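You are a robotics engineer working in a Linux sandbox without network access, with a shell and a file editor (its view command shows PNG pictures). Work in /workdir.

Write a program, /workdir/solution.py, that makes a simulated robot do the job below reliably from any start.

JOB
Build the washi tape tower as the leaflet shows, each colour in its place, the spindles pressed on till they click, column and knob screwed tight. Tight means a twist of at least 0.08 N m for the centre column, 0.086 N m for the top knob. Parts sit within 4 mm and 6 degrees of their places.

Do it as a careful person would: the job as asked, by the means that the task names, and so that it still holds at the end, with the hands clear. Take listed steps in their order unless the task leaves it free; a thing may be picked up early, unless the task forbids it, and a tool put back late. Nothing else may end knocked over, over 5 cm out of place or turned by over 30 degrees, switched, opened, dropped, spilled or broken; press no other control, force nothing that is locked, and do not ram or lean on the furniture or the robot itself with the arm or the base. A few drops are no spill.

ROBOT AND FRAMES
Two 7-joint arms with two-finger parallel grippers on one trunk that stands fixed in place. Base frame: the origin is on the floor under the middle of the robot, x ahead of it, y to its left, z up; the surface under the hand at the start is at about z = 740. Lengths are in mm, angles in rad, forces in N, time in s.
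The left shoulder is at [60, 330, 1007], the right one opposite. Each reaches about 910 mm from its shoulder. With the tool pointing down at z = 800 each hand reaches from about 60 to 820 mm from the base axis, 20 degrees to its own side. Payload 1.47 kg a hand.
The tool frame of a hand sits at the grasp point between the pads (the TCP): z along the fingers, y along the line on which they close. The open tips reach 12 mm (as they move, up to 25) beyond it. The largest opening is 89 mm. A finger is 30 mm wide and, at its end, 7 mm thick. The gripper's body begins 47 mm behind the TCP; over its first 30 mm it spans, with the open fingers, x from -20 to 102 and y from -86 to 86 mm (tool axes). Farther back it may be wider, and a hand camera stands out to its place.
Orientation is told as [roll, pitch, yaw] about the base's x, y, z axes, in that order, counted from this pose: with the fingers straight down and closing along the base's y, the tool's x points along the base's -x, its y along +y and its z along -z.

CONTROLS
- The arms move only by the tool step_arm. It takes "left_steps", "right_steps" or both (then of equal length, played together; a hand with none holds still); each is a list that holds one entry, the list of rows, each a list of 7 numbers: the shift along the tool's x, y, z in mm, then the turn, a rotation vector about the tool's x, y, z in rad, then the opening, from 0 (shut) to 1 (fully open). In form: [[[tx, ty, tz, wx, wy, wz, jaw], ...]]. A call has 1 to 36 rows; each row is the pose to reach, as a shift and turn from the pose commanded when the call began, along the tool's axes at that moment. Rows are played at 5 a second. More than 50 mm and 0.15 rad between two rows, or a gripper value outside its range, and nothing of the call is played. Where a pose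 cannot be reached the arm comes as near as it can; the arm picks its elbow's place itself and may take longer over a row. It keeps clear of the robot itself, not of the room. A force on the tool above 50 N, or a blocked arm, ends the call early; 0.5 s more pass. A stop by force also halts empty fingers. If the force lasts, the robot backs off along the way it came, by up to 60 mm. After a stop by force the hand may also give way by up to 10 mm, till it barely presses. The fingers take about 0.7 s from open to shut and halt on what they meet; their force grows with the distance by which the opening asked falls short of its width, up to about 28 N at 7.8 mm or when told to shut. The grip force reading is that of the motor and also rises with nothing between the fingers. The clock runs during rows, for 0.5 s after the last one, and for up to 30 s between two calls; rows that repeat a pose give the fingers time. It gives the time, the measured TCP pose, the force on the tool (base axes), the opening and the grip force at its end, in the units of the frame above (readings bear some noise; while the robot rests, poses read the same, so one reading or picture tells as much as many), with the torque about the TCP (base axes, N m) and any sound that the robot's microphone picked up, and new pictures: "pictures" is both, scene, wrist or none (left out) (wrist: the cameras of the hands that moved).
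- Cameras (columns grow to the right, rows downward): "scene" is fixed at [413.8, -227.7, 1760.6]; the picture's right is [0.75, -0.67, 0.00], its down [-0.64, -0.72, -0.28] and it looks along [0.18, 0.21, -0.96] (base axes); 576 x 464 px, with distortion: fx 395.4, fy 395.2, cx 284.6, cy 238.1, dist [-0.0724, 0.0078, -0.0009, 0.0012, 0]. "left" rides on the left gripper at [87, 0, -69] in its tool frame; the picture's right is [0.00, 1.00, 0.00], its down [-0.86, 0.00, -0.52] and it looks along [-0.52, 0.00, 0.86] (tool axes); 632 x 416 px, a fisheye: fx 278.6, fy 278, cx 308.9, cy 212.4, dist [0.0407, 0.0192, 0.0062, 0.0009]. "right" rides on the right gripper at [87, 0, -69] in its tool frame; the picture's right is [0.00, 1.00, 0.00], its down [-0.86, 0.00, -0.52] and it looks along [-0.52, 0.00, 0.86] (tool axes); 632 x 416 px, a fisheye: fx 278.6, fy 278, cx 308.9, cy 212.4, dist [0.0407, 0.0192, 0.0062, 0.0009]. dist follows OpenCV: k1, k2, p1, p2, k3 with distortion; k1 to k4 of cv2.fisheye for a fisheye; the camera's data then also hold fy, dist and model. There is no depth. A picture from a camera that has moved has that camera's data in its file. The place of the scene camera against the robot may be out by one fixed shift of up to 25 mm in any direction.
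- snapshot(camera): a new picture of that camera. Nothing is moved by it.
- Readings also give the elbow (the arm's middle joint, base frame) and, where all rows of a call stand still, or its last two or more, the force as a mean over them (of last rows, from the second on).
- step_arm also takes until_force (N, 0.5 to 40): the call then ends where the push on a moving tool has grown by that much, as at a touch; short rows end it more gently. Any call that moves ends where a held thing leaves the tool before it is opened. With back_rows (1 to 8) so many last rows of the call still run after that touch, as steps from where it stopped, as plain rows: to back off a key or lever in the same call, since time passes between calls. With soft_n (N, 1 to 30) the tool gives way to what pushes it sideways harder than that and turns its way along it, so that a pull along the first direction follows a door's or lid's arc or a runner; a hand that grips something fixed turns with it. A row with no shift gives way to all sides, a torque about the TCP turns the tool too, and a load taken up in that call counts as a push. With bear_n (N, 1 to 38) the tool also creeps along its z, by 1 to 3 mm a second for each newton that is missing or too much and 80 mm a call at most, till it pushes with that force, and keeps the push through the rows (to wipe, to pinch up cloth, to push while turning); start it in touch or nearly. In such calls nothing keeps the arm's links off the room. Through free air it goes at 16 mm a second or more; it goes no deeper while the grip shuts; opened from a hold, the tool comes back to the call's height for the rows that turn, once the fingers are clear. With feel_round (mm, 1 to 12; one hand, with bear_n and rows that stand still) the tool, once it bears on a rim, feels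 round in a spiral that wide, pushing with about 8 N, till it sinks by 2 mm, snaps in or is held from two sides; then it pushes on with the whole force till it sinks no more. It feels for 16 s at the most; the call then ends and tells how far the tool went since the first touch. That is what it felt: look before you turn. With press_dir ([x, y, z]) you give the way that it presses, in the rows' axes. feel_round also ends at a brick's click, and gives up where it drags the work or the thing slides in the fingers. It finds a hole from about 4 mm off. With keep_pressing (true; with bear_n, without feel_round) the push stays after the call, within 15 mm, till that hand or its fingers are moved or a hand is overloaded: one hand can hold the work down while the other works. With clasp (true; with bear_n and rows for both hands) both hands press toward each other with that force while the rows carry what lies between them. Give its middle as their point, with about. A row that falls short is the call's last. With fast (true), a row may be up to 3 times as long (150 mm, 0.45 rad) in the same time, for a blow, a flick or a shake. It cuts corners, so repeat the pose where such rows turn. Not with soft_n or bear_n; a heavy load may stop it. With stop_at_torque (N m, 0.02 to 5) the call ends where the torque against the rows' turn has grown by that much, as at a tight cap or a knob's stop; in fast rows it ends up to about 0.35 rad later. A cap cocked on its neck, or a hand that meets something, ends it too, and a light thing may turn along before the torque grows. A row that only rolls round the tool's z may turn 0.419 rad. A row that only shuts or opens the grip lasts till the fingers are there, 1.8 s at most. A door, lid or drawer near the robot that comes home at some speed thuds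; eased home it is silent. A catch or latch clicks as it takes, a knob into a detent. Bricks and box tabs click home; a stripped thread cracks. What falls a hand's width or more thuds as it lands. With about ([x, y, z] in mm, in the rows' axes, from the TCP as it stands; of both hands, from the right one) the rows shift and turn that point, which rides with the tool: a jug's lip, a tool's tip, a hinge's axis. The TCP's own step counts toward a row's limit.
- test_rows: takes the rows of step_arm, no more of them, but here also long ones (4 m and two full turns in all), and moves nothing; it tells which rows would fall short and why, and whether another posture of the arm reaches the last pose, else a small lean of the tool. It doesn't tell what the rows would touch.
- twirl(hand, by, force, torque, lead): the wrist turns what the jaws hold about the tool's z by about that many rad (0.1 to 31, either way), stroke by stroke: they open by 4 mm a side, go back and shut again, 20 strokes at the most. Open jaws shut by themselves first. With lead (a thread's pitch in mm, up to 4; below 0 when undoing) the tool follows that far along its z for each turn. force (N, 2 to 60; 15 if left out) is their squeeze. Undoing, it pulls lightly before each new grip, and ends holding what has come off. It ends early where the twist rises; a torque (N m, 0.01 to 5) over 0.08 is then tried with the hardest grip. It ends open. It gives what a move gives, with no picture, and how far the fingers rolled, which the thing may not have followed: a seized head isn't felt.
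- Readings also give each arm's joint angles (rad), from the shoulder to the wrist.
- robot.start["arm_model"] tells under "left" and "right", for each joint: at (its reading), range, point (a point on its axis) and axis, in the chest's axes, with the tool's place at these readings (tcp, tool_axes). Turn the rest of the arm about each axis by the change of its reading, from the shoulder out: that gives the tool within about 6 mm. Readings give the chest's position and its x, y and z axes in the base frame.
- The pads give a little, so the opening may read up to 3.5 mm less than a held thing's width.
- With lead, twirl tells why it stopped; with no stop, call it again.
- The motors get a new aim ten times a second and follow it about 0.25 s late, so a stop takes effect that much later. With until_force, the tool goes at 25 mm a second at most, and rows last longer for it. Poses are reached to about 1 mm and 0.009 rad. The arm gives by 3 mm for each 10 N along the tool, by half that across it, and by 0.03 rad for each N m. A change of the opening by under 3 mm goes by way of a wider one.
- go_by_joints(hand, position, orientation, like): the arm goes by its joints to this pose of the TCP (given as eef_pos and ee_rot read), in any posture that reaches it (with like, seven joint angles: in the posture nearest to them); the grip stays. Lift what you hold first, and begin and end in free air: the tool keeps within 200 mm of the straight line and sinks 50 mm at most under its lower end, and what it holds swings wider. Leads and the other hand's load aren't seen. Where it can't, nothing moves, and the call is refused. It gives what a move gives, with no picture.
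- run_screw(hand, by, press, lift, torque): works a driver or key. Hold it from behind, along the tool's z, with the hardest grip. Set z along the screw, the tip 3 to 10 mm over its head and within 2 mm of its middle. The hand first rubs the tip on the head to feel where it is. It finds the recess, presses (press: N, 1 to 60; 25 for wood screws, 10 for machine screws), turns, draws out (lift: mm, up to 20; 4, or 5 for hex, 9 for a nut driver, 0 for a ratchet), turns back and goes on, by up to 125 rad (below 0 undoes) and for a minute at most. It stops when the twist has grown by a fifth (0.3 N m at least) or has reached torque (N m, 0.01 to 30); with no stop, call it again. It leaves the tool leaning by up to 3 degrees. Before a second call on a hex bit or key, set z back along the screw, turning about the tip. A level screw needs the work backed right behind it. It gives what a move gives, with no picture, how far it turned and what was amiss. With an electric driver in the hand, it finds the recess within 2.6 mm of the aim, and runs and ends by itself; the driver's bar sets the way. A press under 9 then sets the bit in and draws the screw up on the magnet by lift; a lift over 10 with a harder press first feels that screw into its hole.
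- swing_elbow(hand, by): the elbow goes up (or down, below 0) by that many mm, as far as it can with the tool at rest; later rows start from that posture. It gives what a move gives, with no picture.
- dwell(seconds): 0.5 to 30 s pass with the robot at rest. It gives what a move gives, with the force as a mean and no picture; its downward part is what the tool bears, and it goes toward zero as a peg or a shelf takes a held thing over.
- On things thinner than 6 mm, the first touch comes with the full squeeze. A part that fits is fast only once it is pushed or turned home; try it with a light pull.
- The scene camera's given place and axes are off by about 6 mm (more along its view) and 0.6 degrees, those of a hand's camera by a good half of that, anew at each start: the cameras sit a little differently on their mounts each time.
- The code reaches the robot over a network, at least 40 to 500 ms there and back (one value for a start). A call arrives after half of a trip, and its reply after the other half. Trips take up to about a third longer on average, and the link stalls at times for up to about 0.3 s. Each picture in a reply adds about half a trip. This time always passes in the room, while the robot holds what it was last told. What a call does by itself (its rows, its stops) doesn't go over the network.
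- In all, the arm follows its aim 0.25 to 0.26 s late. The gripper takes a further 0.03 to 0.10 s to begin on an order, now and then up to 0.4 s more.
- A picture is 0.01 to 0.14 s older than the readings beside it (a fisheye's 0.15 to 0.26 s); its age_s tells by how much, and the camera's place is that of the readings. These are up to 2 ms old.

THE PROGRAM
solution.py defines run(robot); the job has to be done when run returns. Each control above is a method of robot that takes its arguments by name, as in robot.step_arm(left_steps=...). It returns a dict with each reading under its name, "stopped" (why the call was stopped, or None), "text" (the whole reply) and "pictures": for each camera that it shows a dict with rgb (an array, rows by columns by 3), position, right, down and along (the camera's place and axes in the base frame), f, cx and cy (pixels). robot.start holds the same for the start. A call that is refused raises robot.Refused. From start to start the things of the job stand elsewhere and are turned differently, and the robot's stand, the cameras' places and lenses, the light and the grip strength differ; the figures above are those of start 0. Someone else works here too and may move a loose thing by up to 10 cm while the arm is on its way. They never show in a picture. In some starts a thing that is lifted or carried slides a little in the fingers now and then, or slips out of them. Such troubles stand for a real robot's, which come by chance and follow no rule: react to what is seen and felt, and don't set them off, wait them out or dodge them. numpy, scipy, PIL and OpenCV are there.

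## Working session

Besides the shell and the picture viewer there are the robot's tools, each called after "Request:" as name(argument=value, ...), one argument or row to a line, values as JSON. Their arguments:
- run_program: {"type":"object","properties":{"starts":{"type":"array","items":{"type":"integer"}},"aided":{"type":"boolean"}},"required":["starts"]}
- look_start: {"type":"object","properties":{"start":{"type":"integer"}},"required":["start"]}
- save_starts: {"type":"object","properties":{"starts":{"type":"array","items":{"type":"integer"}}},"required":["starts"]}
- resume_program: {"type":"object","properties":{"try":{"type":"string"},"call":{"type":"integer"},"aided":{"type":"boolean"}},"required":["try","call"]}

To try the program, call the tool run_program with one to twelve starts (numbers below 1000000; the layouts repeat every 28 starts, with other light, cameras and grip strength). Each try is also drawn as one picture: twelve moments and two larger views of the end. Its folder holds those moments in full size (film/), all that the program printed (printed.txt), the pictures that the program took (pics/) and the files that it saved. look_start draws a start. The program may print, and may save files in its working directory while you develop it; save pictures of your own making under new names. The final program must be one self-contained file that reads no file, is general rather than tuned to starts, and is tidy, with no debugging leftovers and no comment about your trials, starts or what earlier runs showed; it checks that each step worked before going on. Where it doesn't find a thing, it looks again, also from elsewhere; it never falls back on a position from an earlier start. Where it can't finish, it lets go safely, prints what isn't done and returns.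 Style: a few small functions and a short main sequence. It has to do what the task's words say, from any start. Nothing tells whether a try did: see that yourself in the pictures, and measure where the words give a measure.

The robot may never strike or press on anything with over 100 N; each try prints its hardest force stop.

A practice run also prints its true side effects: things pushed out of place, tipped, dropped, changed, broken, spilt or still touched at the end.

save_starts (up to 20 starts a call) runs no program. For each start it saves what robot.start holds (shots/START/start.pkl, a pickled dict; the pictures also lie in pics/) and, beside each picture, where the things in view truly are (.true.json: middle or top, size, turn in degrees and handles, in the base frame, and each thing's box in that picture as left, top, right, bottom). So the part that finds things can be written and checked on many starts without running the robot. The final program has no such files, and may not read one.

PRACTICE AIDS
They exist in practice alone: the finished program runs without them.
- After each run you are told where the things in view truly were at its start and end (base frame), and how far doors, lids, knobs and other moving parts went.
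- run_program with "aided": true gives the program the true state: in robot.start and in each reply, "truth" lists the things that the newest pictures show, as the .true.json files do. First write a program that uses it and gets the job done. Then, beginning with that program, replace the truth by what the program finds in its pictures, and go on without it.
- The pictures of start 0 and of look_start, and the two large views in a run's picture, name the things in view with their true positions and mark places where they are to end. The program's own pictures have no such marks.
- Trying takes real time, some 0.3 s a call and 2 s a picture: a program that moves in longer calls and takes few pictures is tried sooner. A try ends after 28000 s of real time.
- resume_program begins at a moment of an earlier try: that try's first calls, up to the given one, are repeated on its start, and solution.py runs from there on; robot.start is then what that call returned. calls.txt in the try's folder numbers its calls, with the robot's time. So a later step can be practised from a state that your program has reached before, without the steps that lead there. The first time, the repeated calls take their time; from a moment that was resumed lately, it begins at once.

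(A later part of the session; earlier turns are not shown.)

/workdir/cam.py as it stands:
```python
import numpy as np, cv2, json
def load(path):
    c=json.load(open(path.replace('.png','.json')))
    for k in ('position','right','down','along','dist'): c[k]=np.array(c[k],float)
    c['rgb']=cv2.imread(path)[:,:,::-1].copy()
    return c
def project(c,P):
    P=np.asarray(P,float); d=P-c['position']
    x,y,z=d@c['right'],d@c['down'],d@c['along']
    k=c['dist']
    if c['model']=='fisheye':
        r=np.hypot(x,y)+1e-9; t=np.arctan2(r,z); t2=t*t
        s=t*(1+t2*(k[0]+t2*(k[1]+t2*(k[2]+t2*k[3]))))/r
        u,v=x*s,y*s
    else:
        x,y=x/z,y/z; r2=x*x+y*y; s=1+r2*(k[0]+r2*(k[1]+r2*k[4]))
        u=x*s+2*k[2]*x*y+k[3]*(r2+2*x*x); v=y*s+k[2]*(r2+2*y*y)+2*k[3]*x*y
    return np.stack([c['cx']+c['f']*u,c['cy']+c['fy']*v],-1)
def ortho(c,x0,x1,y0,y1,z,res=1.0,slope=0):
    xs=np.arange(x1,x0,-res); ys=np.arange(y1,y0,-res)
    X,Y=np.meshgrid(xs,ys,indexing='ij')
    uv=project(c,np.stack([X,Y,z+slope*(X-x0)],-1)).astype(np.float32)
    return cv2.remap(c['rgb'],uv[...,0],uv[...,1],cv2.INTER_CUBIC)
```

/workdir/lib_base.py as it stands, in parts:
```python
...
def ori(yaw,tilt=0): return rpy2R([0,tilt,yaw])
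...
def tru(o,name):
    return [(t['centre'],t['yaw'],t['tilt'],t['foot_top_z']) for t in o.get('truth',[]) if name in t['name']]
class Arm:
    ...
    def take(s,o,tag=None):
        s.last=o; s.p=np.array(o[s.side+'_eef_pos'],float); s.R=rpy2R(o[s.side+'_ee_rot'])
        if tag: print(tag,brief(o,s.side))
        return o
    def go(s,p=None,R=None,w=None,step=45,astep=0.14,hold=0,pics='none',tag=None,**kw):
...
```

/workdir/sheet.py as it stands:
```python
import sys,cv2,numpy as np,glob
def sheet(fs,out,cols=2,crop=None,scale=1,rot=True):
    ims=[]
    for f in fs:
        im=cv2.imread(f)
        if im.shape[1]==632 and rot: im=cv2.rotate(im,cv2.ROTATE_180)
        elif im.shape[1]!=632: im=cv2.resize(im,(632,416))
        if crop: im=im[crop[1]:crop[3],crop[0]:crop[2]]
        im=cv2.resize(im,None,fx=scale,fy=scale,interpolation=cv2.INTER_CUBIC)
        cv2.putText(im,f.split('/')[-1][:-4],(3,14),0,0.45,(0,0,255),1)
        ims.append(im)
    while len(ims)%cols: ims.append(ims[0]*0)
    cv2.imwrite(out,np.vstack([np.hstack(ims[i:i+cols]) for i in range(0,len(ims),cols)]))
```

View /workdir/view/a.png

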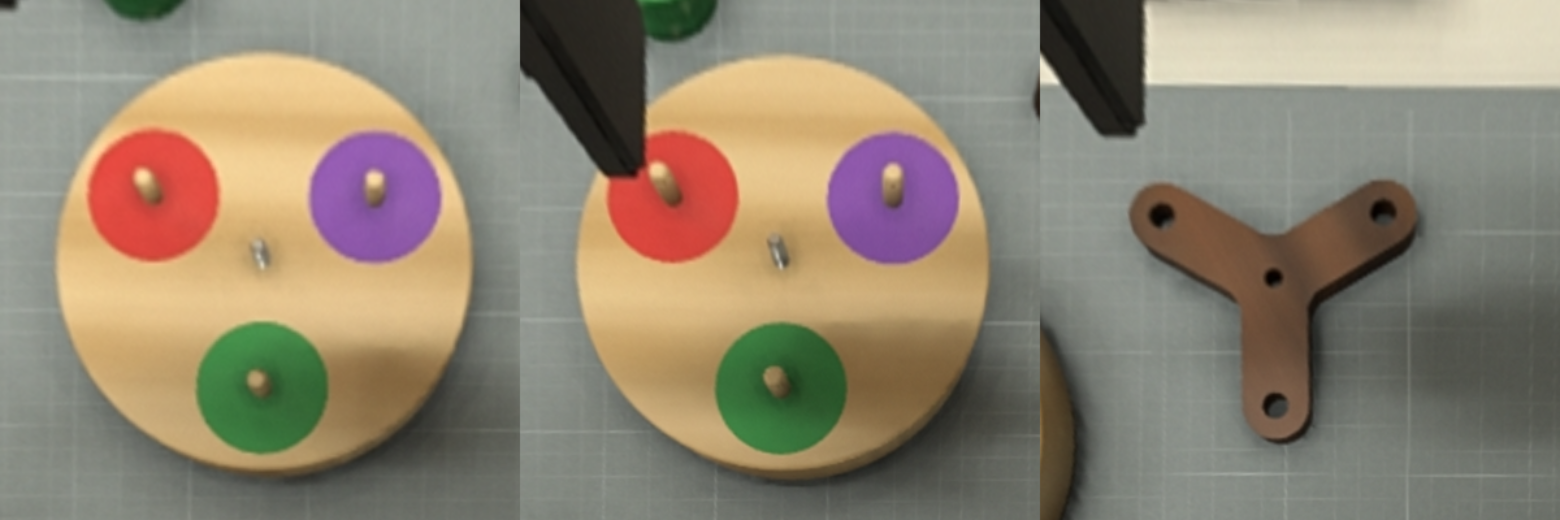

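```bash
cd /workdir; cat >> lib_base.py <<'E'
    def at(s,p,R=None,tol=0.5,**kw):
        p=np.array(p,float); s.go(p,R,**kw)
        for i in range(3):
            if np.linalg.norm((s.p-p)[:2])<tol: break
            s.go(s.p+0.7*(p-s.p))
def sh(o,side='right'):
    ex=[l[:60] for l in o['text'].split('\n') if not l.startswith(('left_','right_','chest','time_s','stopped in')) and 'joints allow' not in l]
    return f"p={o[side+'_eef_pos']} F={o[side+'_force']} w={o[side+'_width']} {'STOP' if o['stopped'] else ''} {ex}"
E
cat lib_base.py > solution.py; cat >> solution.py <<'E'
def run(robot):
    A=Arm(robot,'right')
    A.go(A.p+[0,0,20],ori(-2.6),w=60); A.go(R=ori(-1.57))
    B=np.array([628,-42.]); 
    for k,(sp,z0,ang,yaw) in enumerate([((412,-152),740,181,-3.14),((482,-258),749,-59,-1.03),((494,81),749,61,-2.08)]):
        T=B+50*np.array([np.cos(np.radians(ang)),np.sin(np.radians(ang))])
        Y=ori(yaw)
        A.go((*sp,920),Y,w=55); A.at((*sp,z0+100),pics='wrist'); A.at((*sp,z0+55)); print('grip',sh(A.go(w=0,pics='wrist'))); g=A.p[:2]-sp
        A.go((*sp,930)); A.go((*T,930)); A.at((*T,850),pics='wrist')
        offs=[(0,3),(0,2.2),(0,1.5),(0,.8),(0,0)] if k==0 else [(-3,0),(-2.2,0),(-1.5,0),(-.8,0),(0,0)] if k==1 else [(0,0)]
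        for off in offs:
            A.at((*(T+g+off),845))
            o=A.go(A.p+[0,0,-19],step=2,until_force=3); print(off,np.round(A.p[:2]-T-g,1),sh(o))
            if A.p[2]<835: break
        for f in (8,14,20,26):
            o=A.go(A.p+[0,0,-12],step=1,until_force=f); print(f,sh(o))
            if 'click' in o['text']: break
        o=A.go(hold=4,bear_n=15); print('bear',sh(o))
        o=A.go(w=45,pics='wrist'); print(tru(o,'spindle'),tru(o,'base'))
        A.go((*T,930))
    A.go((600,-100,930),ori(-1.0),w=88,pics='wrist')
E
```

```text
(no output)
```

Request:
resume_program(
  try="004_start0",
  call=20,
  aided=true,
)

```text
start 0: the program ran to its end; ended at 256 s after 91 calls; force stops 0; side effects: none; picture: runs/007_start0/film.png
truly, at the start (base frame, mm): tower base middle [632.0, -39.0, 767.0], turned -90.0 degrees; new washi roll middle [476.0, -11.0, 756.0], turned 125.0 degrees; new washi roll middle [602.0, 324.0, 747.0], turned -80.0 degrees; new washi roll middle [852.0, 208.0, 747.0], turned -13.0 degrees; new washi roll middle [767.0, 18.0, 756.0], turned -138.0 degrees; new washi roll middle [374.0, 214.0, 747.0], turned 173.0 degrees; new washi roll middle [723.0, 216.0, 756.0], turned -168.0 degrees; new washi roll middle [655.0, 230.0, 756.0], turned 111.0 degrees; new washi roll middle [519.0, 319.0, 747.0], turned 178.0 degrees; new washi roll middle [626.0, 158.0, 756.0], turned 138.0 degrees; three-armed crown middle [704.0, -211.0, 753.0], turned 31.0 degrees; brass collar middle [546.0, -278.0, 753.0], turned -79.0 degrees; centre column middle [476.0, -210.0, 790.0], turned -157.0 degrees; tape spindle middle [412.0, -152.0, 774.0], turned 66.0 degrees; tape spindle middle [482.0, -258.0, 782.0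], turned 83.0 degrees; tape spindle middle [494.0, 81.0, 782.0], turned -2.0 degrees
truly, at the end (base frame, mm): tower base middle [628.0, -42.0, 767.0], turned -90.0 degrees; new washi roll middle [476.0, -11.0, 756.0], turned 125.0 degrees; new washi roll middle [602.0, 324.0, 747.0], turned -80.0 degrees; new washi roll middle [852.0, 208.0, 747.0], turned -13.0 degrees; new washi roll middle [767.0, 18.0, 756.0], turned -138.0 degrees; new washi roll middle [374.0, 214.0, 747.0], turned 173.0 degrees; new washi roll middle [723.0, 216.0, 756.0], turned -168.0 degrees; new washi roll middle [655.0, 230.0, 756.0], turned 111.0 degrees; new washi roll middle [519.0, 319.0, 747.0], turned 178.0 degrees; new washi roll middle [626.0, 158.0, 756.0], turned 138.0 degrees; three-armed crown middle [704.0, -211.0, 753.0], turned 31.0 degrees; brass collar middle [546.0, -278.0, 753.0], turned -79.0 degrees; centre column middle [628.0, -42.0, 814.0], turned -153.0 degrees; tape spindle middle [578.0, -42.0, 806.0], turned 72.0 degrees; tape spindle middle [654.0, -85.0, 806.0], turned 77.0 degrees; tape spindle middle [653.0, 1.0, 806.0], turned -2.0 degrees
grip p=[412.0, -151.9, 795.6] F=[0.3, 0.2, -0.5] w=27.7  []
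(0, 3) [0.7 4.1] p=[578.7, -38.7, 840.0] F=[0.0, -0.2, 0.3] w=27.7 STOP []
(0, 2.2) [-0.7  1.2] p=[577.3, -41.6, 838.9] F=[0.2, -1.0, -0.1] w=27.7 STOP []
(0, 1.5) [-0.1  0.3] p=[577.9, -42.5, 836.9] F=[1.5, -1.3, -0.9] w=27.7 STOP []
(0, 0.8) [0.2 0.3] p=[578.2, -42.5, 836.7] F=[-0.5, -0.4, 0.3] w=27.7 STOP []
(0, 0) [ 0.5 -0.1] p=[578.5, -42.9, 829.0] F=[0.1, -0.3, 1.6] w=27.7 STOP []
8 p=[578.3, -43.1, 828.2] F=[-2.6, -0.9, 1.7] w=27.7 STOP ['heard: snap']
14 p=[578.3, -43.1, 828.2] F=[-0.4, 0.1, 1.5] w=27.7 STOP []
20 p=[578.5, -42.8, 827.2] F=[-4.9, -4.1, 17.1] w=27.7  []
26 p=[580.7, -42.8, 817.2] F=[-1.6, -4.4, 18.2] w=27.2  []
bear p=[580.7, -42.8, 817.1] F=[0.1, -1.9, 14.3] w=27.2  []
[([578.0, -43.0, 806.0], 73.0, 0, [773.0, 840.0]), ([482.0, -258.0, 782.0], 83.0, 0, [749.0, 816.0]), ([494.0, 81.0, 782.0], -2.0, 0, [749.0, 816.0])] [([628.0, -42.0, 767.0], -89.0, 0, [749.0, 784.0])]
grip p=[482.0, -257.7, 803.6] F=[-0.1, -0.2, 0.5] w=27.4  []
(-3, 0) [-2.5 -0.5] p=[651.3, -85.1, 838.3] F=[1.7, 0.1, 0.4] w=27.4 STOP []
(-2.2, 0) [-1.  -0.9] p=[652.8, -85.5, 832.8] F=[1.3, 0.5, 0.0] w=27.4 STOP []
8 p=[653.2, -85.5, 827.1] F=[1.1, 0.0, -0.5] w=27.4 STOP ['heard: snap']
14 p=[653.0, -85.7, 827.0] F=[1.0, 0.5, 0.1] w=27.4 STOP []
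20 p=[653.0, -85.6, 826.7] F=[-7.6, -5.5, 17.1] w=27.4  []
26 p=[653.3, -85.1, 813.6] F=[-7.4, -5.0, 17.3] w=27.5  []
bear p=[653.2, -85.2, 813.6] F=[-4.4, -2.9, 14.0] w=27.5  []
[([578.0, -43.0, 806.0], 72.0, 0, [773.0, 840.0]), ([653.0, -86.0, 806.0], 77.0, 0, [773.0, 840.0]), ([494.0, 81.0, 782.0], -2.0, 0, [749.0, 816.0])] [([628.0, -42.0, 767.0], -90.0, 0, [749.0, 784.0])]
grip p=[493.6, 80.6, 804.0] F=[0.6, -0.4, 0.5] w=27.9  []
(0, 0) [ 0.8 -0.5] p=[652.6, 0.8, 828.7] F=[-0.5, -0.2, 1.4] w=27.9 STOP []
8 p=[652.6, 0.4, 827.7] F=[-2.6, -2.7, 2.2] w=27.9 STOP ['heard: snap']
14 p=[652.6, 0.4, 827.6] F=[0.0, 0.4, 1.0] w=27.9 STOP []
20 p=[652.8, 0.6, 827.3] F=[-7.7, -6.9, 15.1] w=27.9  []
26 p=[654.8, 4.0, 816.5] F=[-3.9, -2.9, 17.5] w=27.9  []
bear p=[654.7, 4.0, 816.5] F=[-1.8, -1.6, 14.3] w=27.9  []
[([578.0, -42.0, 806.0], 72.0, 0, [773.0, 840.0]), ([654.0, -85.0, 806.0], 77.0, 0, [773.0, 840.0]), ([653.0, 1.0, 806.0], -2.0, 0, [773.0, 840.0])] [([628.0, -42.0, 767.0], -90.0, 0, [749.0, 784.0])]
```

```bash
cd /workdir; head -c 2500 runs/007_start0/printed.txt
```

```text
grip p=[412.0, -151.9, 795.6] F=[0.3, 0.2, -0.5] w=27.7  []
(0, 3) [0.7 4.1] p=[578.7, -38.7, 840.0] F=[0.0, -0.2, 0.3] w=27.7 STOP []
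(0, 2.2) [-0.7  1.2] p=[577.3, -41.6, 838.9] F=[0.2, -1.0, -0.1] w=27.7 STOP []
(0, 1.5) [-0.1  0.3] p=[577.9, -42.5, 836.9] F=[1.5, -1.3, -0.9] w=27.7 STOP []
(0, 0.8) [0.2 0.3] p=[578.2, -42.5, 836.7] F=[-0.5, -0.4, 0.3] w=27.7 STOP []
(0, 0) [ 0.5 -0.1] p=[578.5, -42.9, 829.0] F=[0.1, -0.3, 1.6] w=27.7 STOP []
8 p=[578.3, -43.1, 828.2] F=[-2.6, -0.9, 1.7] w=27.7 STOP ['heard: snap']
14 p=[578.3, -43.1, 828.2] F=[-0.4, 0.1, 1.5] w=27.7 STOP []
20 p=[578.5, -42.8, 827.2] F=[-4.9, -4.1, 17.1] w=27.7  []
26 p=[580.7, -42.8, 817.2] F=[-1.6, -4.4, 18.2] w=27.2  []
bear p=[580.7, -42.8, 817.1] F=[0.1, -1.9, 14.3] w=27.2  []
[([578.0, -43.0, 806.0], 73.0, 0, [773.0, 840.0]), ([482.0, -258.0, 782.0], 83.0, 0, [749.0, 816.0]), ([494.0, 81.0, 782.0], -2.0, 0, [749.0, 816.0])] [([628.0, -42.0, 767.0], -89.0, 0, [749.0, 784.0])]
grip p=[482.0, -257.7, 803.6] F=[-0.1, -0.2, 0.5] w=27.4  []
(-3, 0) [-2.5 -0.5] p=[651.3, -85.1, 838.3] F=[1.7, 0.1, 0.4] w=27.4 STOP []
(-2.2, 0) [-1.  -0.9] p=[652.8, -85.5, 832.8] F=[1.3, 0.5, 0.0] w=27.4 STOP []
8 p=[653.2, -85.5, 827.1] F=[1.1, 0.0, -0.5] w=27.4 STOP ['heard: snap']
14 p=[653.0, -85.7, 827.0] F=[1.0, 0.5, 0.1] w=27.4 STOP []
20 p=[653.0, -85.6, 826.7] F=[-7.6, -5.5, 17.1] w=27.4  []
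26 p=[653.3, -85.1, 813.6] F=[-7.4, -5.0, 17.3] w=27.5  []
bear p=[653.2, -85.2, 813.6] F=[-4.4, -2.9, 14.0] w=27.5  []
[([578.0, -43.0, 806.0], 72.0, 0, [773.0, 840.0]), ([653.0, -86.0, 806.0], 77.0, 0, [773.0, 840.0]), ([494.0, 81.0, 782.0], -2.0, 0, [749.0, 816.0])] [([628.0, -42.0, 767.0], -90.0, 0, [749.0, 784.0])]
grip p=[493.6, 80.6, 804.0] F=[0.6, -0.4, 0.5] w=27.9  []
(0, 0) [ 0.8 -0.5] p=[652.6, 0.8, 828.7] F=[-0.5, -0.2, 1.4] w=27.9 STOP []
8 p=[652.6, 0.4, 827.7] F=[-2.6, -2.7, 2.2] w=27.9 STOP ['heard: snap']
14 p=[652.6, 0.4, 827.6] F=[0.0, 0.4, 1.0] w=27.9 STOP []
20 p=[652.8, 0.6, 827.3] F=[-7.7, -6.9, 15.1] w=27.9  []
26 p=[654.8, 4.0, 816.5] F=[-3.9, -2.9, 17.5] w=27.9  []
bear p=[654.7, 4.0, 816.5] F=[-1.8, -1.6, 14.3] w=27.9  []
[([578.0, -42.0, 806.0], 72.0, 0, [773.0, 840.0]), ([654.0, -85.0, 806.0], 77.0, 0, [773.0, 840.0]), ([653.0, 1.0, 806.0], -2.0, 0, [773.0, 840.0])] [([628.0, -42.0, 767.0], -90.0, 0, [749.0, 784.0])]
```

```bash
cd /workdir
python3 - <<'E'
from cam import *
for f in ['013','017']:
    c=load(f'runs/003_start0/pics/{f}_right.png')
    for z in (750,755,760):
        o=ortho(c,560,680,-500,-380,z,0.5).astype(int)
        m=(o.sum(2)<300)&(o[...,0]>1.25*o[...,1])
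        cn=max(cv2.findContours(m.astype(np.uint8),cv2.RETR_EXTERNAL,cv2.CHAIN_APPROX_NONE)[0],key=cv2.contourArea)
        (u,v),(a,b),_=cv2.fitEllipse(cn); print(f,z,680-v/2,-380-u/2,a/2,b/2)
E
```

```text
013 750 622.162956237793 -428.6755790710449 28.98581886291504 42.32429885864258
013 755 621.1886520385742 -424.1539840698242 28.203571319580078 41.3255615234375
013 760 620.2297210693359 -419.6735496520996 27.37601089477539 40.18480682373047
017 750 625.3453712463379 -427.97214126586914 28.251827239990234 39.79743576049805
017 755 621.3927612304688 -428.8930358886719 27.47901153564453 38.63876724243164
017 760 617.3909187316895 -429.82232666015625 26.651796340942383 37.536888122558594
```

```bash
cd /workdir; cat lib_base.py > solution.py; cat >> solution.py <<'E'
def probe(A,T,ztop,zend,offs):
    for off in offs:
        A.at((*(T+off),ztop))
        o=A.go((*A.p[:2],zend-2),step=2,until_force=4); print(off,np.round(A.p[:2]-T,1),sh(o))
        if A.p[2]<zend+3: break
def run(robot):
    A=Arm(robot,'right'); B=np.array([628,-42.])
    # roll
    Y=ori(-2.094)
    A.go((476,-11,920),Y,w=65); A.at((476,-11,830),pics='wrist'); A.at((476,-11,774.5)); print('grip',sh(A.go(w=0,pics='wrist')))
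    A.go((476,-11,900)); T=np.array([653,1.3]); A.go((*T,900),pics='wrist')
    probe(A,T,869,798.5,[(0,5),(0,3.5),(0,2.5),(0,1.5),(0,0)])
    o=A.go(w=54,pics='wrist'); print(tru(o,'roll')); A.go((*T,900),pics='wrist')
    # crown
    Y=ori(np.radians(-179)); G=(672.6,-200.7)
    A.go((*G,900),Y,w=50); A.at((*G,830),pics='wrist'); A.at((*G,775.5)); print('grip',sh(A.go(w=0,pics='wrist')))
    A.go((*G,910)); T=B+[-25,0]; A.go((*T,910),ori(-np.pi),pics='wrist')
    probe(A,T,886,857.5,[(0,2.5),(0,1.5),(0,0.7),(0,0),(-1,0),(1,0)])
    o=A.go(w=40,pics='wrist'); print(tru(o,'crown'),tru(o,'base')); A.go((*T,920),pics='wrist')
    # collar
    Y=ori(-1.57); G=(546,-278)
    A.go((*G,900),Y,w=45); A.at((*G,830),pics='wrist'); A.at((*G,775.5)); print('grip',sh(A.go(w=0,pics='wrist')))
    A.go((*G,910)); T=B; A.go((*T,910),pics='wrist')
    probe(A,T,886,866.5,[(0,2.5),(0,1.5),(0,0.7),(0,0),(-1,0),(1,0)])
    o=A.go(w=40,pics='wrist'); print(tru(o,'collar'),tru(o,'base')); A.go((*T,920),pics='wrist')
    G=(622.7,-428.5)
    A.go((*G,900),Y,w=50); A.at((*G,820),pics='wrist'); A.at((*G,771)); print('grip',sh(A.go(w=0,pics='wrist')))
    A.go((*G,930)); A.go((*T,930),pics='wrist')
    probe(A,T,891,878,[(0,2.5),(0,1.5),(0,0.7),(0,0),(-1,0),(1,0)])
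    print(sh(A.take(robot.twirl(hand='right',by=30,lead=1.0,torque=0.15))))
    o=A.go(w=50,pics='wrist'); print(tru(o,'collar'),tru(o,'base')); A.go((*T,950),pics='wrist')
E
```

```text
(no output)
```

Request:
resume_program(
  try="007_start0",
  call=91,
  aided=true,
)

```text
start 0: the program crashed; ended at 239 s after 14 calls; force stops 0; side effects: tower red is still touched; picture: runs/008_start0/film.png
truly, at the start (base frame, mm): tower base middle [632.0, -39.0, 767.0], turned -90.0 degrees; new washi roll middle [476.0, -11.0, 756.0], turned 125.0 degrees; new washi roll middle [602.0, 324.0, 747.0], turned -80.0 degrees; new washi roll middle [852.0, 208.0, 747.0], turned -13.0 degrees; new washi roll middle [767.0, 18.0, 756.0], turned -138.0 degrees; new washi roll middle [374.0, 214.0, 747.0], turned 173.0 degrees; new washi roll middle [723.0, 216.0, 756.0], turned -168.0 degrees; new washi roll middle [655.0, 230.0, 756.0], turned 111.0 degrees; new washi roll middle [519.0, 319.0, 747.0], turned 178.0 degrees; new washi roll middle [626.0, 158.0, 756.0], turned 138.0 degrees; three-armed crown middle [704.0, -211.0, 753.0], turned 31.0 degrees; brass collar middle [546.0, -278.0, 753.0], turned -79.0 degrees; centre column middle [476.0, -210.0, 790.0], turned -157.0 degrees; tape spindle middle [412.0, -152.0, 774.0], turned 66.0 degrees; tape spindle middle [482.0, -258.0, 782.0], turned 83.0 degrees; tape spindle middle [494.0, 81.0, 782.0], turned -2.0 degrees
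truly, at the end (base frame, mm): tower base middle [628.0, -42.0, 767.0], turned -90.0 degrees; new washi roll middle [653.0, 6.0, 852.0], turned 125.0 degrees; new washi roll middle [602.0, 324.0, 747.0], turned -80.0 degrees; new washi roll middle [852.0, 208.0, 747.0], turned -13.0 degrees; new washi roll middle [767.0, 18.0, 756.0], turned -138.0 degrees; new washi roll middle [374.0, 214.0, 747.0], turned 173.0 degrees; new washi roll middle [723.0, 216.0, 756.0], turned -168.0 degrees; new washi roll middle [655.0, 230.0, 756.0], turned 111.0 degrees; new washi roll middle [519.0, 319.0, 747.0], turned 178.0 degrees; new washi roll middle [626.0, 158.0, 756.0], turned 138.0 degrees; three-armed crown middle [704.0, -211.0, 753.0], turned 31.0 degrees; brass collar middle [546.0, -278.0, 753.0], turned -79.0 degrees; centre column middle [628.0, -42.0, 814.0], turned -153.0 degrees; tape spindle middle [578.0, -43.0, 806.0], turned 72.0 degrees; tape spindle middle [653.0, -86.0, 806.0], turned 77.0 degrees; tape spindle middle [494.0, 81.0, 782.0], turned -2.0 degrees
grip p=[476.0, -10.6, 774.1] F=[-0.2, 0.2, -0.1] w=43.6  []
Traceback (most recent call last):
  File "solution.py", line 49, in run
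    probe(A,T,869,798.5,[(0,5),(0,3.5),(0,2.5),(0,1.5),(0,0)])
    ~~~~~^^^^^^^^^^^^^^^^^^^^^^^^^^^^^^^^^^^^^^^^^^^^^^^^^^^^^
  File "solution.py", line 41, in probe
    o=A.go((*A.p[:2],zend-2),step=2,until_force=4); print(off,np.round(A.p[:2]-T,1),sh(o))
  File "solution.py", line 28, in go
    return s.take(s.r.step_arm(**{s.side+'_steps':[rows]},pictures=pics,**kw),tag)
                  ~~~~~~~~~~~~^^^^^^^^^^^^^^^^^^^^^^^^^^^^^^^^^^^^^^^^^^^^^^^
Refused: the rows must be a list of 1 to 36 entries
```

```bash
cd /workdir; tail -1 runs/007_start0/calls.txt; sed -i 's/step=2,until_force=4/step=4,until_force=4/' solution.py
```

```text
111 256.3 s step_arm
```

Request:
resume_program(
  try="007_start0",
  call=111,
  aided=true,
)

```text
start 0: the program ran to its end; ended at 451 s after 122 calls; force stops 0; side effects: none; picture: runs/009_start0/film.png
truly, at the start (base frame, mm): tower base middle [632.0, -39.0, 767.0], turned -90.0 degrees; new washi roll middle [476.0, -11.0, 756.0], turned 125.0 degrees; new washi roll middle [602.0, 324.0, 747.0], turned -80.0 degrees; new washi roll middle [852.0, 208.0, 747.0], turned -13.0 degrees; new washi roll middle [767.0, 18.0, 756.0], turned -138.0 degrees; new washi roll middle [374.0, 214.0, 747.0], turned 173.0 degrees; new washi roll middle [723.0, 216.0, 756.0], turned -168.0 degrees; new washi roll middle [655.0, 230.0, 756.0], turned 111.0 degrees; new washi roll middle [519.0, 319.0, 747.0], turned 178.0 degrees; new washi roll middle [626.0, 158.0, 756.0], turned 138.0 degrees; three-armed crown middle [704.0, -211.0, 753.0], turned 31.0 degrees; brass collar middle [546.0, -278.0, 753.0], turned -79.0 degrees; centre column middle [476.0, -210.0, 790.0], turned -157.0 degrees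; tape spindle middle [412.0, -152.0, 774.0], turned 66.0 degrees; tape spindle middle [482.0, -258.0, 782.0], turned 83.0 degrees; tape spindle middle [494.0, 81.0, 782.0], turned -2.0 degrees
truly, at the end (base frame, mm): tower base middle [627.0, -39.0, 767.0], turned -95.0 degrees; new washi roll middle [656.0, 3.0, 780.0], turned 120.0 degrees; new washi roll middle [602.0, 324.0, 747.0], turned -80.0 degrees; new washi roll middle [852.0, 208.0, 747.0], turned -13.0 degrees; new washi roll middle [767.0, 18.0, 756.0], turned -138.0 degrees; new washi roll middle [374.0, 214.0, 747.0], turned 173.0 degrees; new washi roll middle [723.0, 216.0, 756.0], turned -168.0 degrees; new washi roll middle [655.0, 230.0, 756.0], turned 111.0 degrees; new washi roll middle [519.0, 319.0, 747.0], turned 178.0 degrees; new washi roll middle [626.0, 158.0, 756.0], turned 138.0 degrees; three-armed crown middle [632.0, -50.0, 833.0], turned 25.0 degrees; brass collar middle [627.0, -38.0, 842.0], turned -83.0 degrees; centre column middle [627.0, -39.0, 814.0], turned -159.0 degrees; tape spindle middle [577.0, -34.0, 806.0], turned 67.0 degrees; tape spindle middle [647.0, -84.0, 806.0], turned 71.0 degrees; tape spindle middle [656.0, 2.0, 806.0], turned -8.0 degrees
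grip p=[475.4, -11.1, 774.2] F=[0.1, -0.9, -0.6] w=43.5  []
(0, 5) [0.  6.6] p=[653.0, 7.9, 853.1] F=[-0.6, -0.8, -0.1] w=43.5 STOP []
(0, 3.5) [-0.3  3.6] p=[652.7, 4.9, 853.4] F=[-0.6, 0.2, 0.4] w=43.5 STOP []
(0, 2.5) [0.9 1.7] p=[653.9, 3.0, 850.6] F=[0.0, -0.1, 0.4] w=43.5 STOP []
(0, 1.5) [-0.5  0.1] p=[652.5, 1.4, 831.0] F=[-0.2, -0.9, 0.5] w=43.5 STOP []
(0, 0) [-0.4  0.3] p=[652.6, 1.6, 797.8] F=[0.1, -0.5, 2.4] w=43.5  []
[([653.0, 2.0, 780.0], 125.0, 0, [772.0, 787.0]), ([602.0, 324.0, 747.0], -80.0, 0, [740.0, 755.0]), ([852.0, 208.0, 747.0], -13.0, 0, [740.0, 755.0]), ([767.0, 18.0, 756.0], -138.0, 0, [749.0, 764.0]), ([374.0, 214.0, 747.0], 173.0, 0, [740.0, 755.0]), ([723.0, 216.0, 756.0], -168.0, 0, [749.0, 764.0]), ([655.0, 230.0, 756.0], 111.0, 0, [749.0, 764.0]), ([519.0, 319.0, 747.0], 178.0, 0, [740.0, 755.0]), ([626.0, 158.0, 756.0], 138.0, 0, [749.0, 764.0])]
grip p=[672.4, -200.6, 774.9] F=[0.1, -0.7, -0.7] w=26.0  []
(0, 2.5) [0.5 2.4] p=[603.5, -39.6, 881.3] F=[0.7, 0.3, 0.5] w=26.0 STOP []
(0, 1.5) [-0.1  0.9] p=[602.9, -41.1, 880.6] F=[0.1, 0.2, 0.5] w=26.0 STOP []
(0, 0.7) [-0.1  1.1] p=[602.9, -40.9, 881.0] F=[-0.7, -0.8, -0.1] w=26.0 STOP []
(0, 0) [-0.5  0.1] p=[602.5, -41.9, 855.2] F=[0.3, 1.6, -0.3] w=26.0  []
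[([635.0, -53.0, 833.0], 30.0, 0, [829.0, 838.0])] [([628.0, -42.0, 767.0], -90.0, 0, [749.0, 784.0])]
grip p=[546.2, -277.2, 775.7] F=[0.5, -0.7, -0.9] w=23.4  []
(0, 2.5) [-0.2  2.7] p=[627.8, -39.3, 882.2] F=[1.1, 0.1, 0.5] w=23.4 STOP []
(0, 1.5) [-0.2  0.9] p=[627.8, -41.1, 865.1] F=[1.5, -2.4, 1.2] w=23.4  []
[([628.0, -41.0, 842.0], -78.0, 0, [838.0, 847.0])] [([628.0, -42.0, 767.0], -90.0, 0, [749.0, 784.0])]
grip p=[622.9, -428.1, 770.8] F=[-0.3, -0.1, -0.6] w=29.6  []
(0, 2.5) [1.1 2.2] p=[629.1, -39.8, 885.4] F=[-0.2, -0.6, -0.3] w=29.6 STOP []
(0, 1.5) [0.3 0.5] p=[628.3, -41.5, 882.7] F=[2.1, -0.7, 0.0] w=29.6 STOP []
(0, 0.7) [-1.6  0.9] p=[626.4, -41.1, 882.7] F=[-0.4, 0.3, 1.1] w=29.3 STOP []
(0, 0) [0.1 0.8] p=[628.1, -41.2, 883.0] F=[-1.5, -1.0, -0.9] w=29.3 STOP []
(-1, 0) [-1.9  1.1] p=[626.1, -40.9, 883.0] F=[1.7, 1.2, -7.8] w=29.3 STOP []
(1, 0) [0.9 1.6] p=[628.9, -40.4, 883.0] F=[0.3, 0.0, -8.8] w=28.9 STOP []
p=[626.7, -39.2, 881.0] F=[0.1, 0.1, -0.1] w=44.3  ['fingers rolled: 19.722', 'strokes: 7']
[([627.0, -38.0, 842.0], -83.0, 0, [838.0, 847.0])] [([627.0, -39.0, 767.0], -95.0, 0, [749.0, 784.0])]
```

```bash
cd /workdir; tail -6 runs/009_start0/calls.txt; python3 - <<'E'
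from sheet import *
fs=sorted(glob.glob('runs/009_start0/pics/*_right.png'))[1:]
print(len(fs))
sheet(fs[:20],'view/a.png',5,(190,40,450,300),1.4)
E
cat lib_base.py > solution.py; cat >> solution.py <<'E'
def run(robot):
    A=Arm(robot,'right')
    for tq in (0.15,0.15,0.2,0.25,0.3,0.4):
        o=A.take(robot.twirl(hand='right',by=15 if tq<0.2 else 1.0,lead=1.0,torque=tq))
        print(tq,o['time_s'],o['right_ee_rot'],sh(o))
        o=robot.snapshot(camera='right')
        print(tru(o,'column'),tru(o,'base'))
E
```

```text
228 384.8 s step_arm
229 385.5 s step_arm
230 386.9 s step_arm
231 449.4 s twirl
232 450.4 s step_arm
233 451.4 s step_arm
20
```

View /workdir/view/a.png

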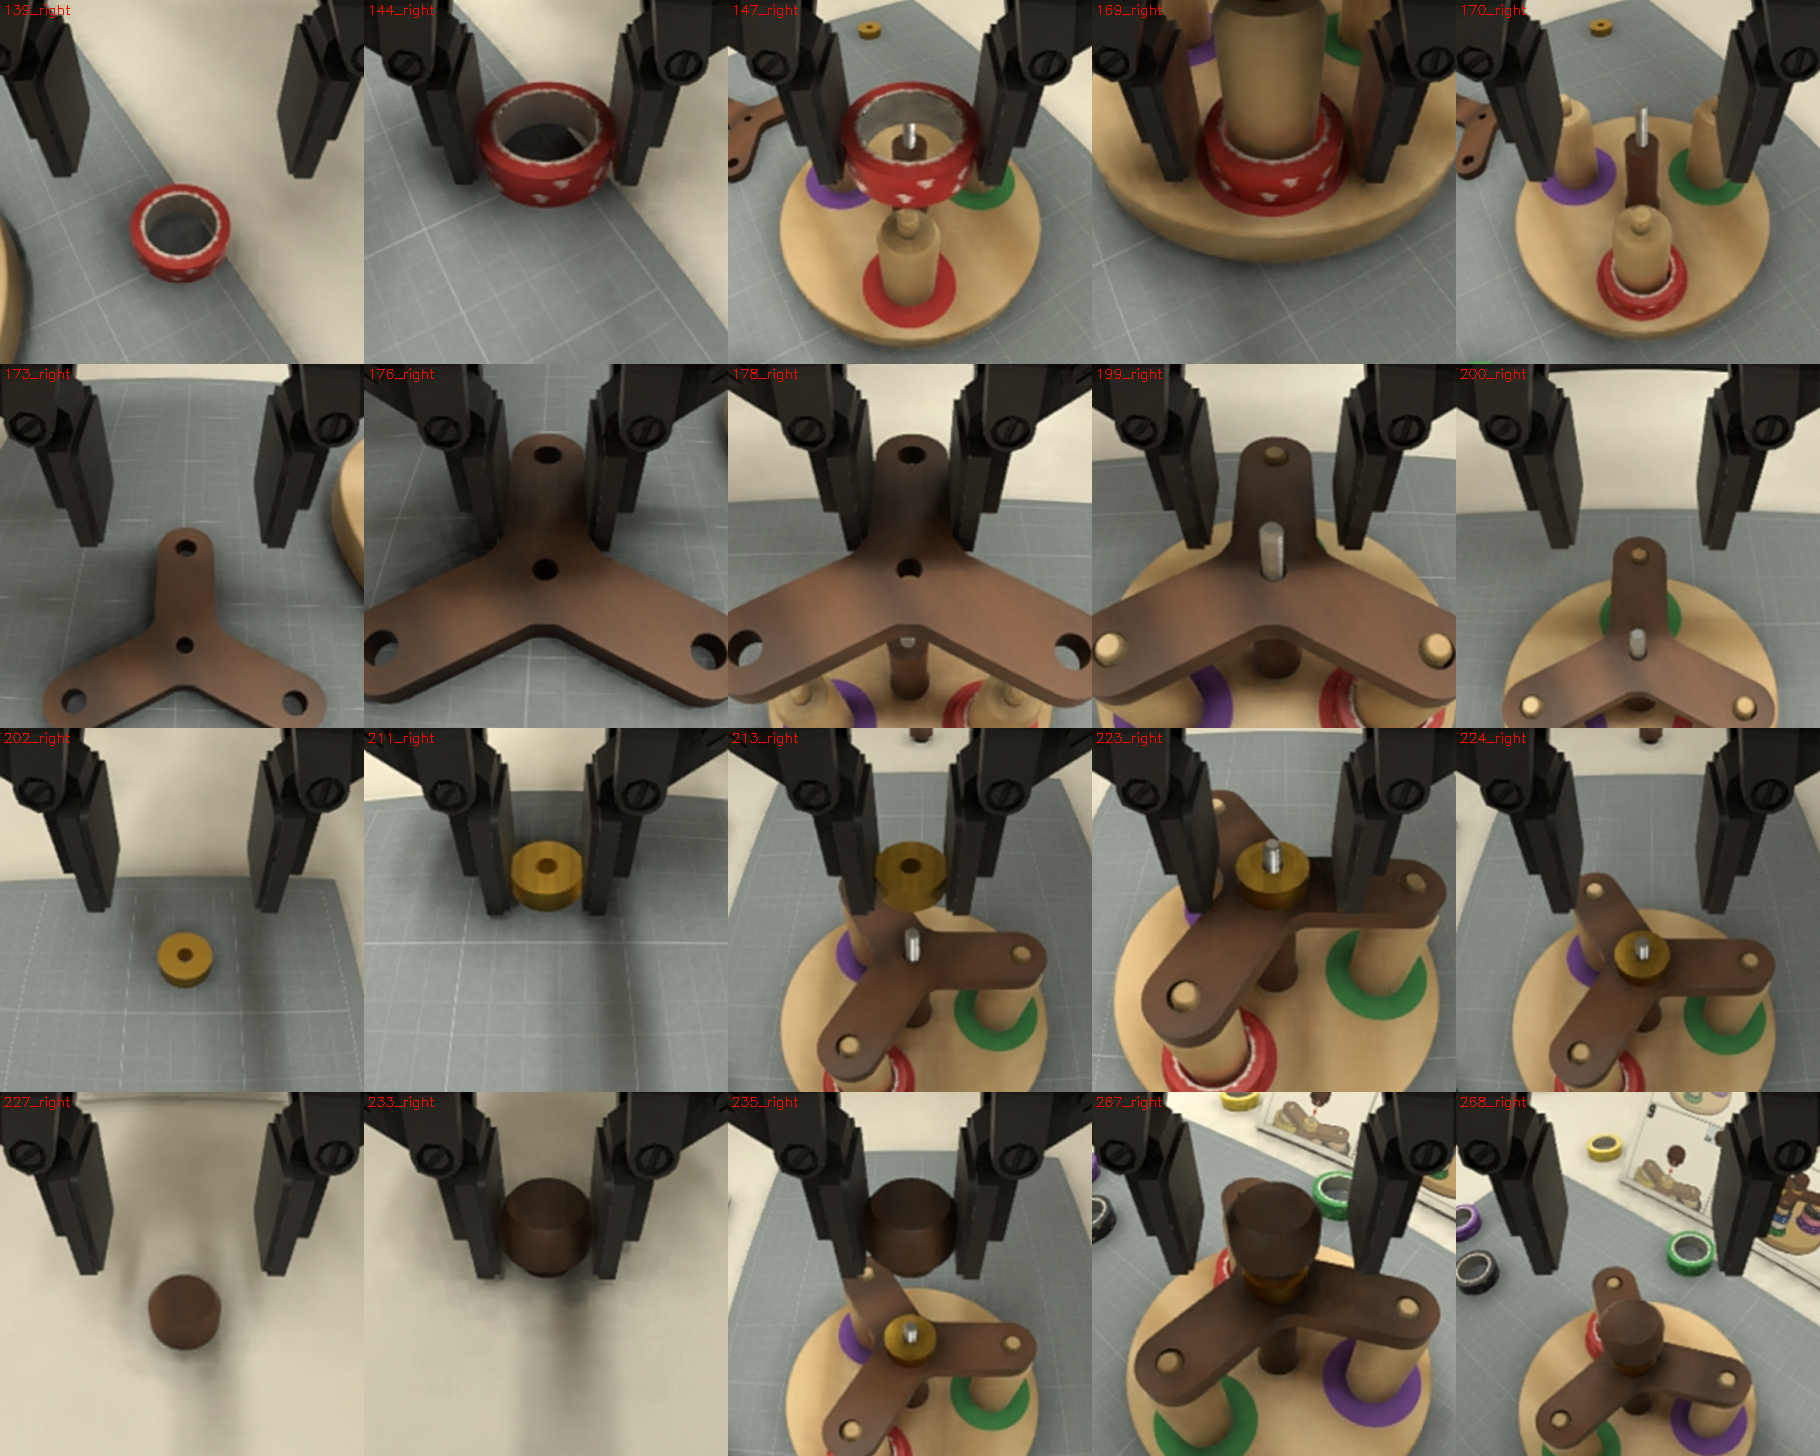

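Request:
resume_program(
  try="009_start0",
  call=231,
  aided=true,
)

```text
start 0: the program ran to its end; ended at 578 s after 12 calls; force stops 0; side effects: none; picture: runs/010_start0/film.png
truly, at the start (base frame, mm): tower base middle [632.0, -39.0, 767.0], turned -90.0 degrees; new washi roll middle [476.0, -11.0, 756.0], turned 125.0 degrees; new washi roll middle [602.0, 324.0, 747.0], turned -80.0 degrees; new washi roll middle [852.0, 208.0, 747.0], turned -13.0 degrees; new washi roll middle [767.0, 18.0, 756.0], turned -138.0 degrees; new washi roll middle [374.0, 214.0, 747.0], turned 173.0 degrees; new washi roll middle [723.0, 216.0, 756.0], turned -168.0 degrees; new washi roll middle [655.0, 230.0, 756.0], turned 111.0 degrees; new washi roll middle [519.0, 319.0, 747.0], turned 178.0 degrees; new washi roll middle [626.0, 158.0, 756.0], turned 138.0 degrees; three-armed crown middle [704.0, -211.0, 753.0], turned 31.0 degrees; brass collar middle [546.0, -278.0, 753.0], turned -79.0 degrees; centre column middle [476.0, -210.0, 790.0], turned -157.0 degrees; tape spindle middle [412.0, -152.0, 774.0], turned 66.0 degrees; tape spindle middle [482.0, -258.0, 782.0], turned 83.0 degrees; tape spindle middle [494.0, 81.0, 782.0], turned -2.0 degrees
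truly, at the end (base frame, mm): tower base middle [627.0, -39.0, 767.0], turned -96.0 degrees; new washi roll middle [656.0, 3.0, 780.0], turned 120.0 degrees; new washi roll middle [602.0, 324.0, 747.0], turned -80.0 degrees; new washi roll middle [852.0, 208.0, 747.0], turned -13.0 degrees; new washi roll middle [767.0, 18.0, 756.0], turned -138.0 degrees; new washi roll middle [374.0, 214.0, 747.0], turned 173.0 degrees; new washi roll middle [723.0, 216.0, 756.0], turned -168.0 degrees; new washi roll middle [655.0, 230.0, 756.0], turned 111.0 degrees; new washi roll middle [519.0, 319.0, 747.0], turned 178.0 degrees; new washi roll middle [626.0, 158.0, 756.0], turned 138.0 degrees; three-armed crown middle [632.0, -50.0, 833.0], turned 24.0 degrees; brass collar middle [627.0, -38.0, 842.0], turned -83.0 degrees; centre column middle [627.0, -39.0, 814.0], turned -159.0 degrees; tape spindle middle [577.0, -34.0, 806.0], turned 67.0 degrees; tape spindle middle [647.0, -84.0, 806.0], turned 71.0 degrees; tape spindle middle [656.0, 2.0, 806.0], turned -8.0 degrees
0.15 507.9 [-0.011, -0.019, 1.396] p=[626.7, -38.6, 877.9] F=[-0.4, -0.1, -0.1] w=44.0  ['fingers rolled: 14.992', 'strokes: 6']
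[([627.0, -39.0, 814.0], -159.0, 0, [773.0, 856.0])] [([627.0, -39.0, 767.0], -95.0, 0, [749.0, 784.0])]
0.15 531.5 [-0.023, -0.01, 2.285] p=[626.2, -38.7, 877.2] F=[-0.5, 0.0, -1.0] w=44.0 STOP ['fingers rolled: 3.002', 'strokes: 3', 'stopped: the twist at the wrist rose to the torque asked for']
[([627.0, -39.0, 814.0], -159.0, 0, [773.0, 856.0])] [([627.0, -39.0, 767.0], -96.0, 0, [749.0, 784.0])]
0.2 542.9 [-0.019, -0.01, 2.162] p=[626.1, -38.4, 877.4] F=[-0.2, 0.2, 0.2] w=44.0 STOP ['fingers rolled: 0.017', 'strokes: 2', 'stopped: the twist at the wrist rose to the torque asked for']
[([627.0, -39.0, 814.0], -159.0, 0, [773.0, 856.0])] [([627.0, -39.0, 767.0], -96.0, 0, [749.0, 784.0])]
0.25 554.6 [-0.016, -0.01, 2.013] p=[626.2, -38.3, 877.4] F=[-0.1, -0.3, -0.6] w=44.0 STOP ['fingers rolled: 0.035', 'strokes: 2', 'stopped: the twist at the wrist rose to the torque asked for']
[([627.0, -39.0, 814.0], -159.0, 0, [773.0, 856.0])] [([627.0, -39.0, 767.0], -96.0, 0, [749.0, 784.0])]
0.3 566.1 [-0.012, -0.012, 1.869] p=[626.2, -38.0, 877.3] F=[0.0, 0.7, 0.1] w=44.7 STOP ['fingers rolled: 0.035', 'strokes: 2', 'stopped: the twist at the wrist rose to the torque asked for']
[([627.0, -39.0, 814.0], -159.0, 0, [773.0, 856.0])] [([627.0, -39.0, 767.0], -96.0, 0, [749.0, 784.0])]
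0.4 577.7 [-0.01, -0.011, 1.662] p=[626.3, -37.5, 877.0] F=[0.3, 0.2, -0.5] w=44.7 STOP ['fingers rolled: 0.017', 'strokes: 2', 'stopped: the twist at the wrist rose to the torque asked for']
[([627.0, -39.0, 814.0], -159.0, 0, [773.0, 856.0])] [([627.0, -39.0, 767.0], -96.0, 0, [749.0, 784.0])]
```

```bash
cd /workdir
cat lib_base.py > solution.py; cat >> solution.py <<'E'
def run(robot):
    A=Arm(robot,'right'); L=Arm(robot,'left')
    A.go((560,-200,980),ori(-3.14)); A.go(R=ori(-1.57))
    L.go((400,100,1000),ori(0.0,-1.03),w=88.9)
    L.go((590,-20,905),hold=2,pics='wrist')
    L.go((560,-20,880),hold=2,pics='wrist')
    L.go((400,0,1020),hold=2)
    A.go((540,0,930),w=88.9,hold=2); robot.snapshot(camera='left')
    A.go(R=ori(-3.14),hold=2); robot.snapshot(camera='left')
    A.go(w=44,hold=2); robot.snapshot(camera='left')
    o=A.go(w=0,hold=2); robot.snapshot(camera='left')
    print(o['text'])
E
```

```text
(no output)
```

Request:
resume_program(
  try="009_start0",
  call=233,
  aided=true,
)

```text
start 0: the program ran to its end; ended at 475 s after 14 calls; force stops 0; side effects: none; picture: runs/011_start0/film.png
truly, at the start (base frame, mm): tower base middle [632.0, -39.0, 767.0], turned -90.0 degrees; new washi roll middle [476.0, -11.0, 756.0], turned 125.0 degrees; new washi roll middle [602.0, 324.0, 747.0], turned -80.0 degrees; new washi roll middle [852.0, 208.0, 747.0], turned -13.0 degrees; new washi roll middle [767.0, 18.0, 756.0], turned -138.0 degrees; new washi roll middle [374.0, 214.0, 747.0], turned 173.0 degrees; new washi roll middle [723.0, 216.0, 756.0], turned -168.0 degrees; new washi roll middle [655.0, 230.0, 756.0], turned 111.0 degrees; new washi roll middle [519.0, 319.0, 747.0], turned 178.0 degrees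; new washi roll middle [626.0, 158.0, 756.0], turned 138.0 degrees; three-armed crown middle [704.0, -211.0, 753.0], turned 31.0 degrees; brass collar middle [546.0, -278.0, 753.0], turned -79.0 degrees; centre column middle [476.0, -210.0, 790.0], turned -157.0 degrees; tape spindle middle [412.0, -152.0, 774.0], turned 66.0 degrees; tape spindle middle [482.0, -258.0, 782.0], turned 83.0 degrees; tape spindle middle [494.0, 81.0, 782.0], turned -2.0 degrees
truly, at the end (base frame, mm): tower base middle [627.0, -39.0, 767.0], turned -95.0 degrees; new washi roll middle [656.0, 3.0, 780.0], turned 120.0 degrees; new washi roll middle [602.0, 324.0, 747.0], turned -80.0 degrees; new washi roll middle [852.0, 208.0, 747.0], turned -13.0 degrees; new washi roll middle [767.0, 18.0, 756.0], turned -138.0 degrees; new washi roll middle [374.0, 214.0, 747.0], turned 173.0 degrees; new washi roll middle [723.0, 216.0, 756.0], turned -168.0 degrees; new washi roll middle [655.0, 230.0, 756.0], turned 111.0 degrees; new washi roll middle [519.0, 319.0, 747.0], turned 178.0 degrees; new washi roll middle [626.0, 158.0, 756.0], turned 138.0 degrees; three-armed crown middle [632.0, -50.0, 833.0], turned 25.0 degrees; brass collar middle [627.0, -38.0, 842.0], turned -83.0 degrees; tape spindle middle [577.0, -34.0, 806.0], turned 67.0 degrees; tape spindle middle [647.0, -84.0, 806.0], turned 71.0 degrees; tape spindle middle [656.0, 2.0, 806.0], turned -8.0 degrees; top knob middle [627.0, -39.0, 862.0], turned 85.0 degrees
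time_s: 474.9
left_eef_pos: [400.9, -1.3, 1020.7]
left_ee_rot: [-0.007, -1.028, 0.005]
left_force: [0.6, 0.8, -0.1]
left_mean force: [-0.02, -0.1, -0.11]
left_moment: [0.02, 0.01, 0.0]
left_width: 88.7
left_grasp_force: 0.1
left_joint angles: [-0.009, -0.515, 0.932, 2.496, -0.937, 0.499, -1.408]
left_elbow: [-55.7, 289.0, 1274.4]
right_eef_pos: [539.8, 1.2, 929.7]
right_ee_rot: [-0.003, 0.002, -3.138]
right_force: [0.7, 0.3, 0.0]
right_mean force: [0.06, -0.12, -0.31]
right_moment: [0.03, 0.04, -0.02]
right_width: 0.0
right_grasp_force: 19.6
right_joint angles: [0.717, 0.41, -0.138, 1.614, 0.063, 1.119, 0.56]
right_elbow: [189.7, -225.3, 1255.9]
right joints allow a turn about the tool's z of: [2.618, -3.84]
chest position: [-0.1, -0.1, 1007.0]
chest axes: [[1.0, 0.0, 0.0], [0.0, 1.0, 0.0], [0.0, 0.0, 1.0]]
```

```bash
cd /workdir; python3 - <<'E'
from cam import *
import glob
fs=sorted(glob.glob('runs/011_start0/pics/*_left.png'))[-6:]
def front(c,x,y0,y1,z0,z1,res):
    ys=np.arange(y1,y0,-res); zs=np.arange(z1,z0,-res)
    Z,Y=np.meshgrid(zs,ys,indexing='ij')
    uv=project(c,np.stack([0*Y+x,Y,Z],-1)).astype(np.float32)
    im=cv2.remap(c['rgb'],uv[...,0],uv[...,1],cv2.INTER_CUBIC)
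    im=(255*(im/255.)**0.6).astype(np.uint8)
    for z in range(z1,z0,-20): cv2.putText(im,str(z),(0,int((z1-z)/res)+4),0,0.35,(255,0,0)); im[int((z1-z)/res),30::6]=(255,0,0)
    for y in range(y1,y0,-20): cv2.putText(im,str(y),(int((y1-y)/res)-8,im.shape[0]-3),0,0.3,(0,0,255)); im[::6,int((y1-y)/res)]=(0,0,255)
    return im
T=[front(load(f),540,-140,140,890,1170,0.62) for f in fs[2:]]
print([load(f)['position'] for f in fs])
cv2.imwrite('view/a.png',np.hstack(T)[:,:,::-1])
T=[front(load(f),627,-119,41,745,885,0.2) for f in fs[:2]]
cv2.imwrite('view/b.png',np.hstack(T)[:,:,::-1])
E
```

```text
[array([485.3, -20.8, 865.7]), array([455.8, -20.8, 842.2]), array([297.5,  -2.1, 982.7]), array([297.4,  -2.2, 982.7]), array([297.4,  -2.2, 982.7]), array([297.4,  -2.2, 982.7])]
```

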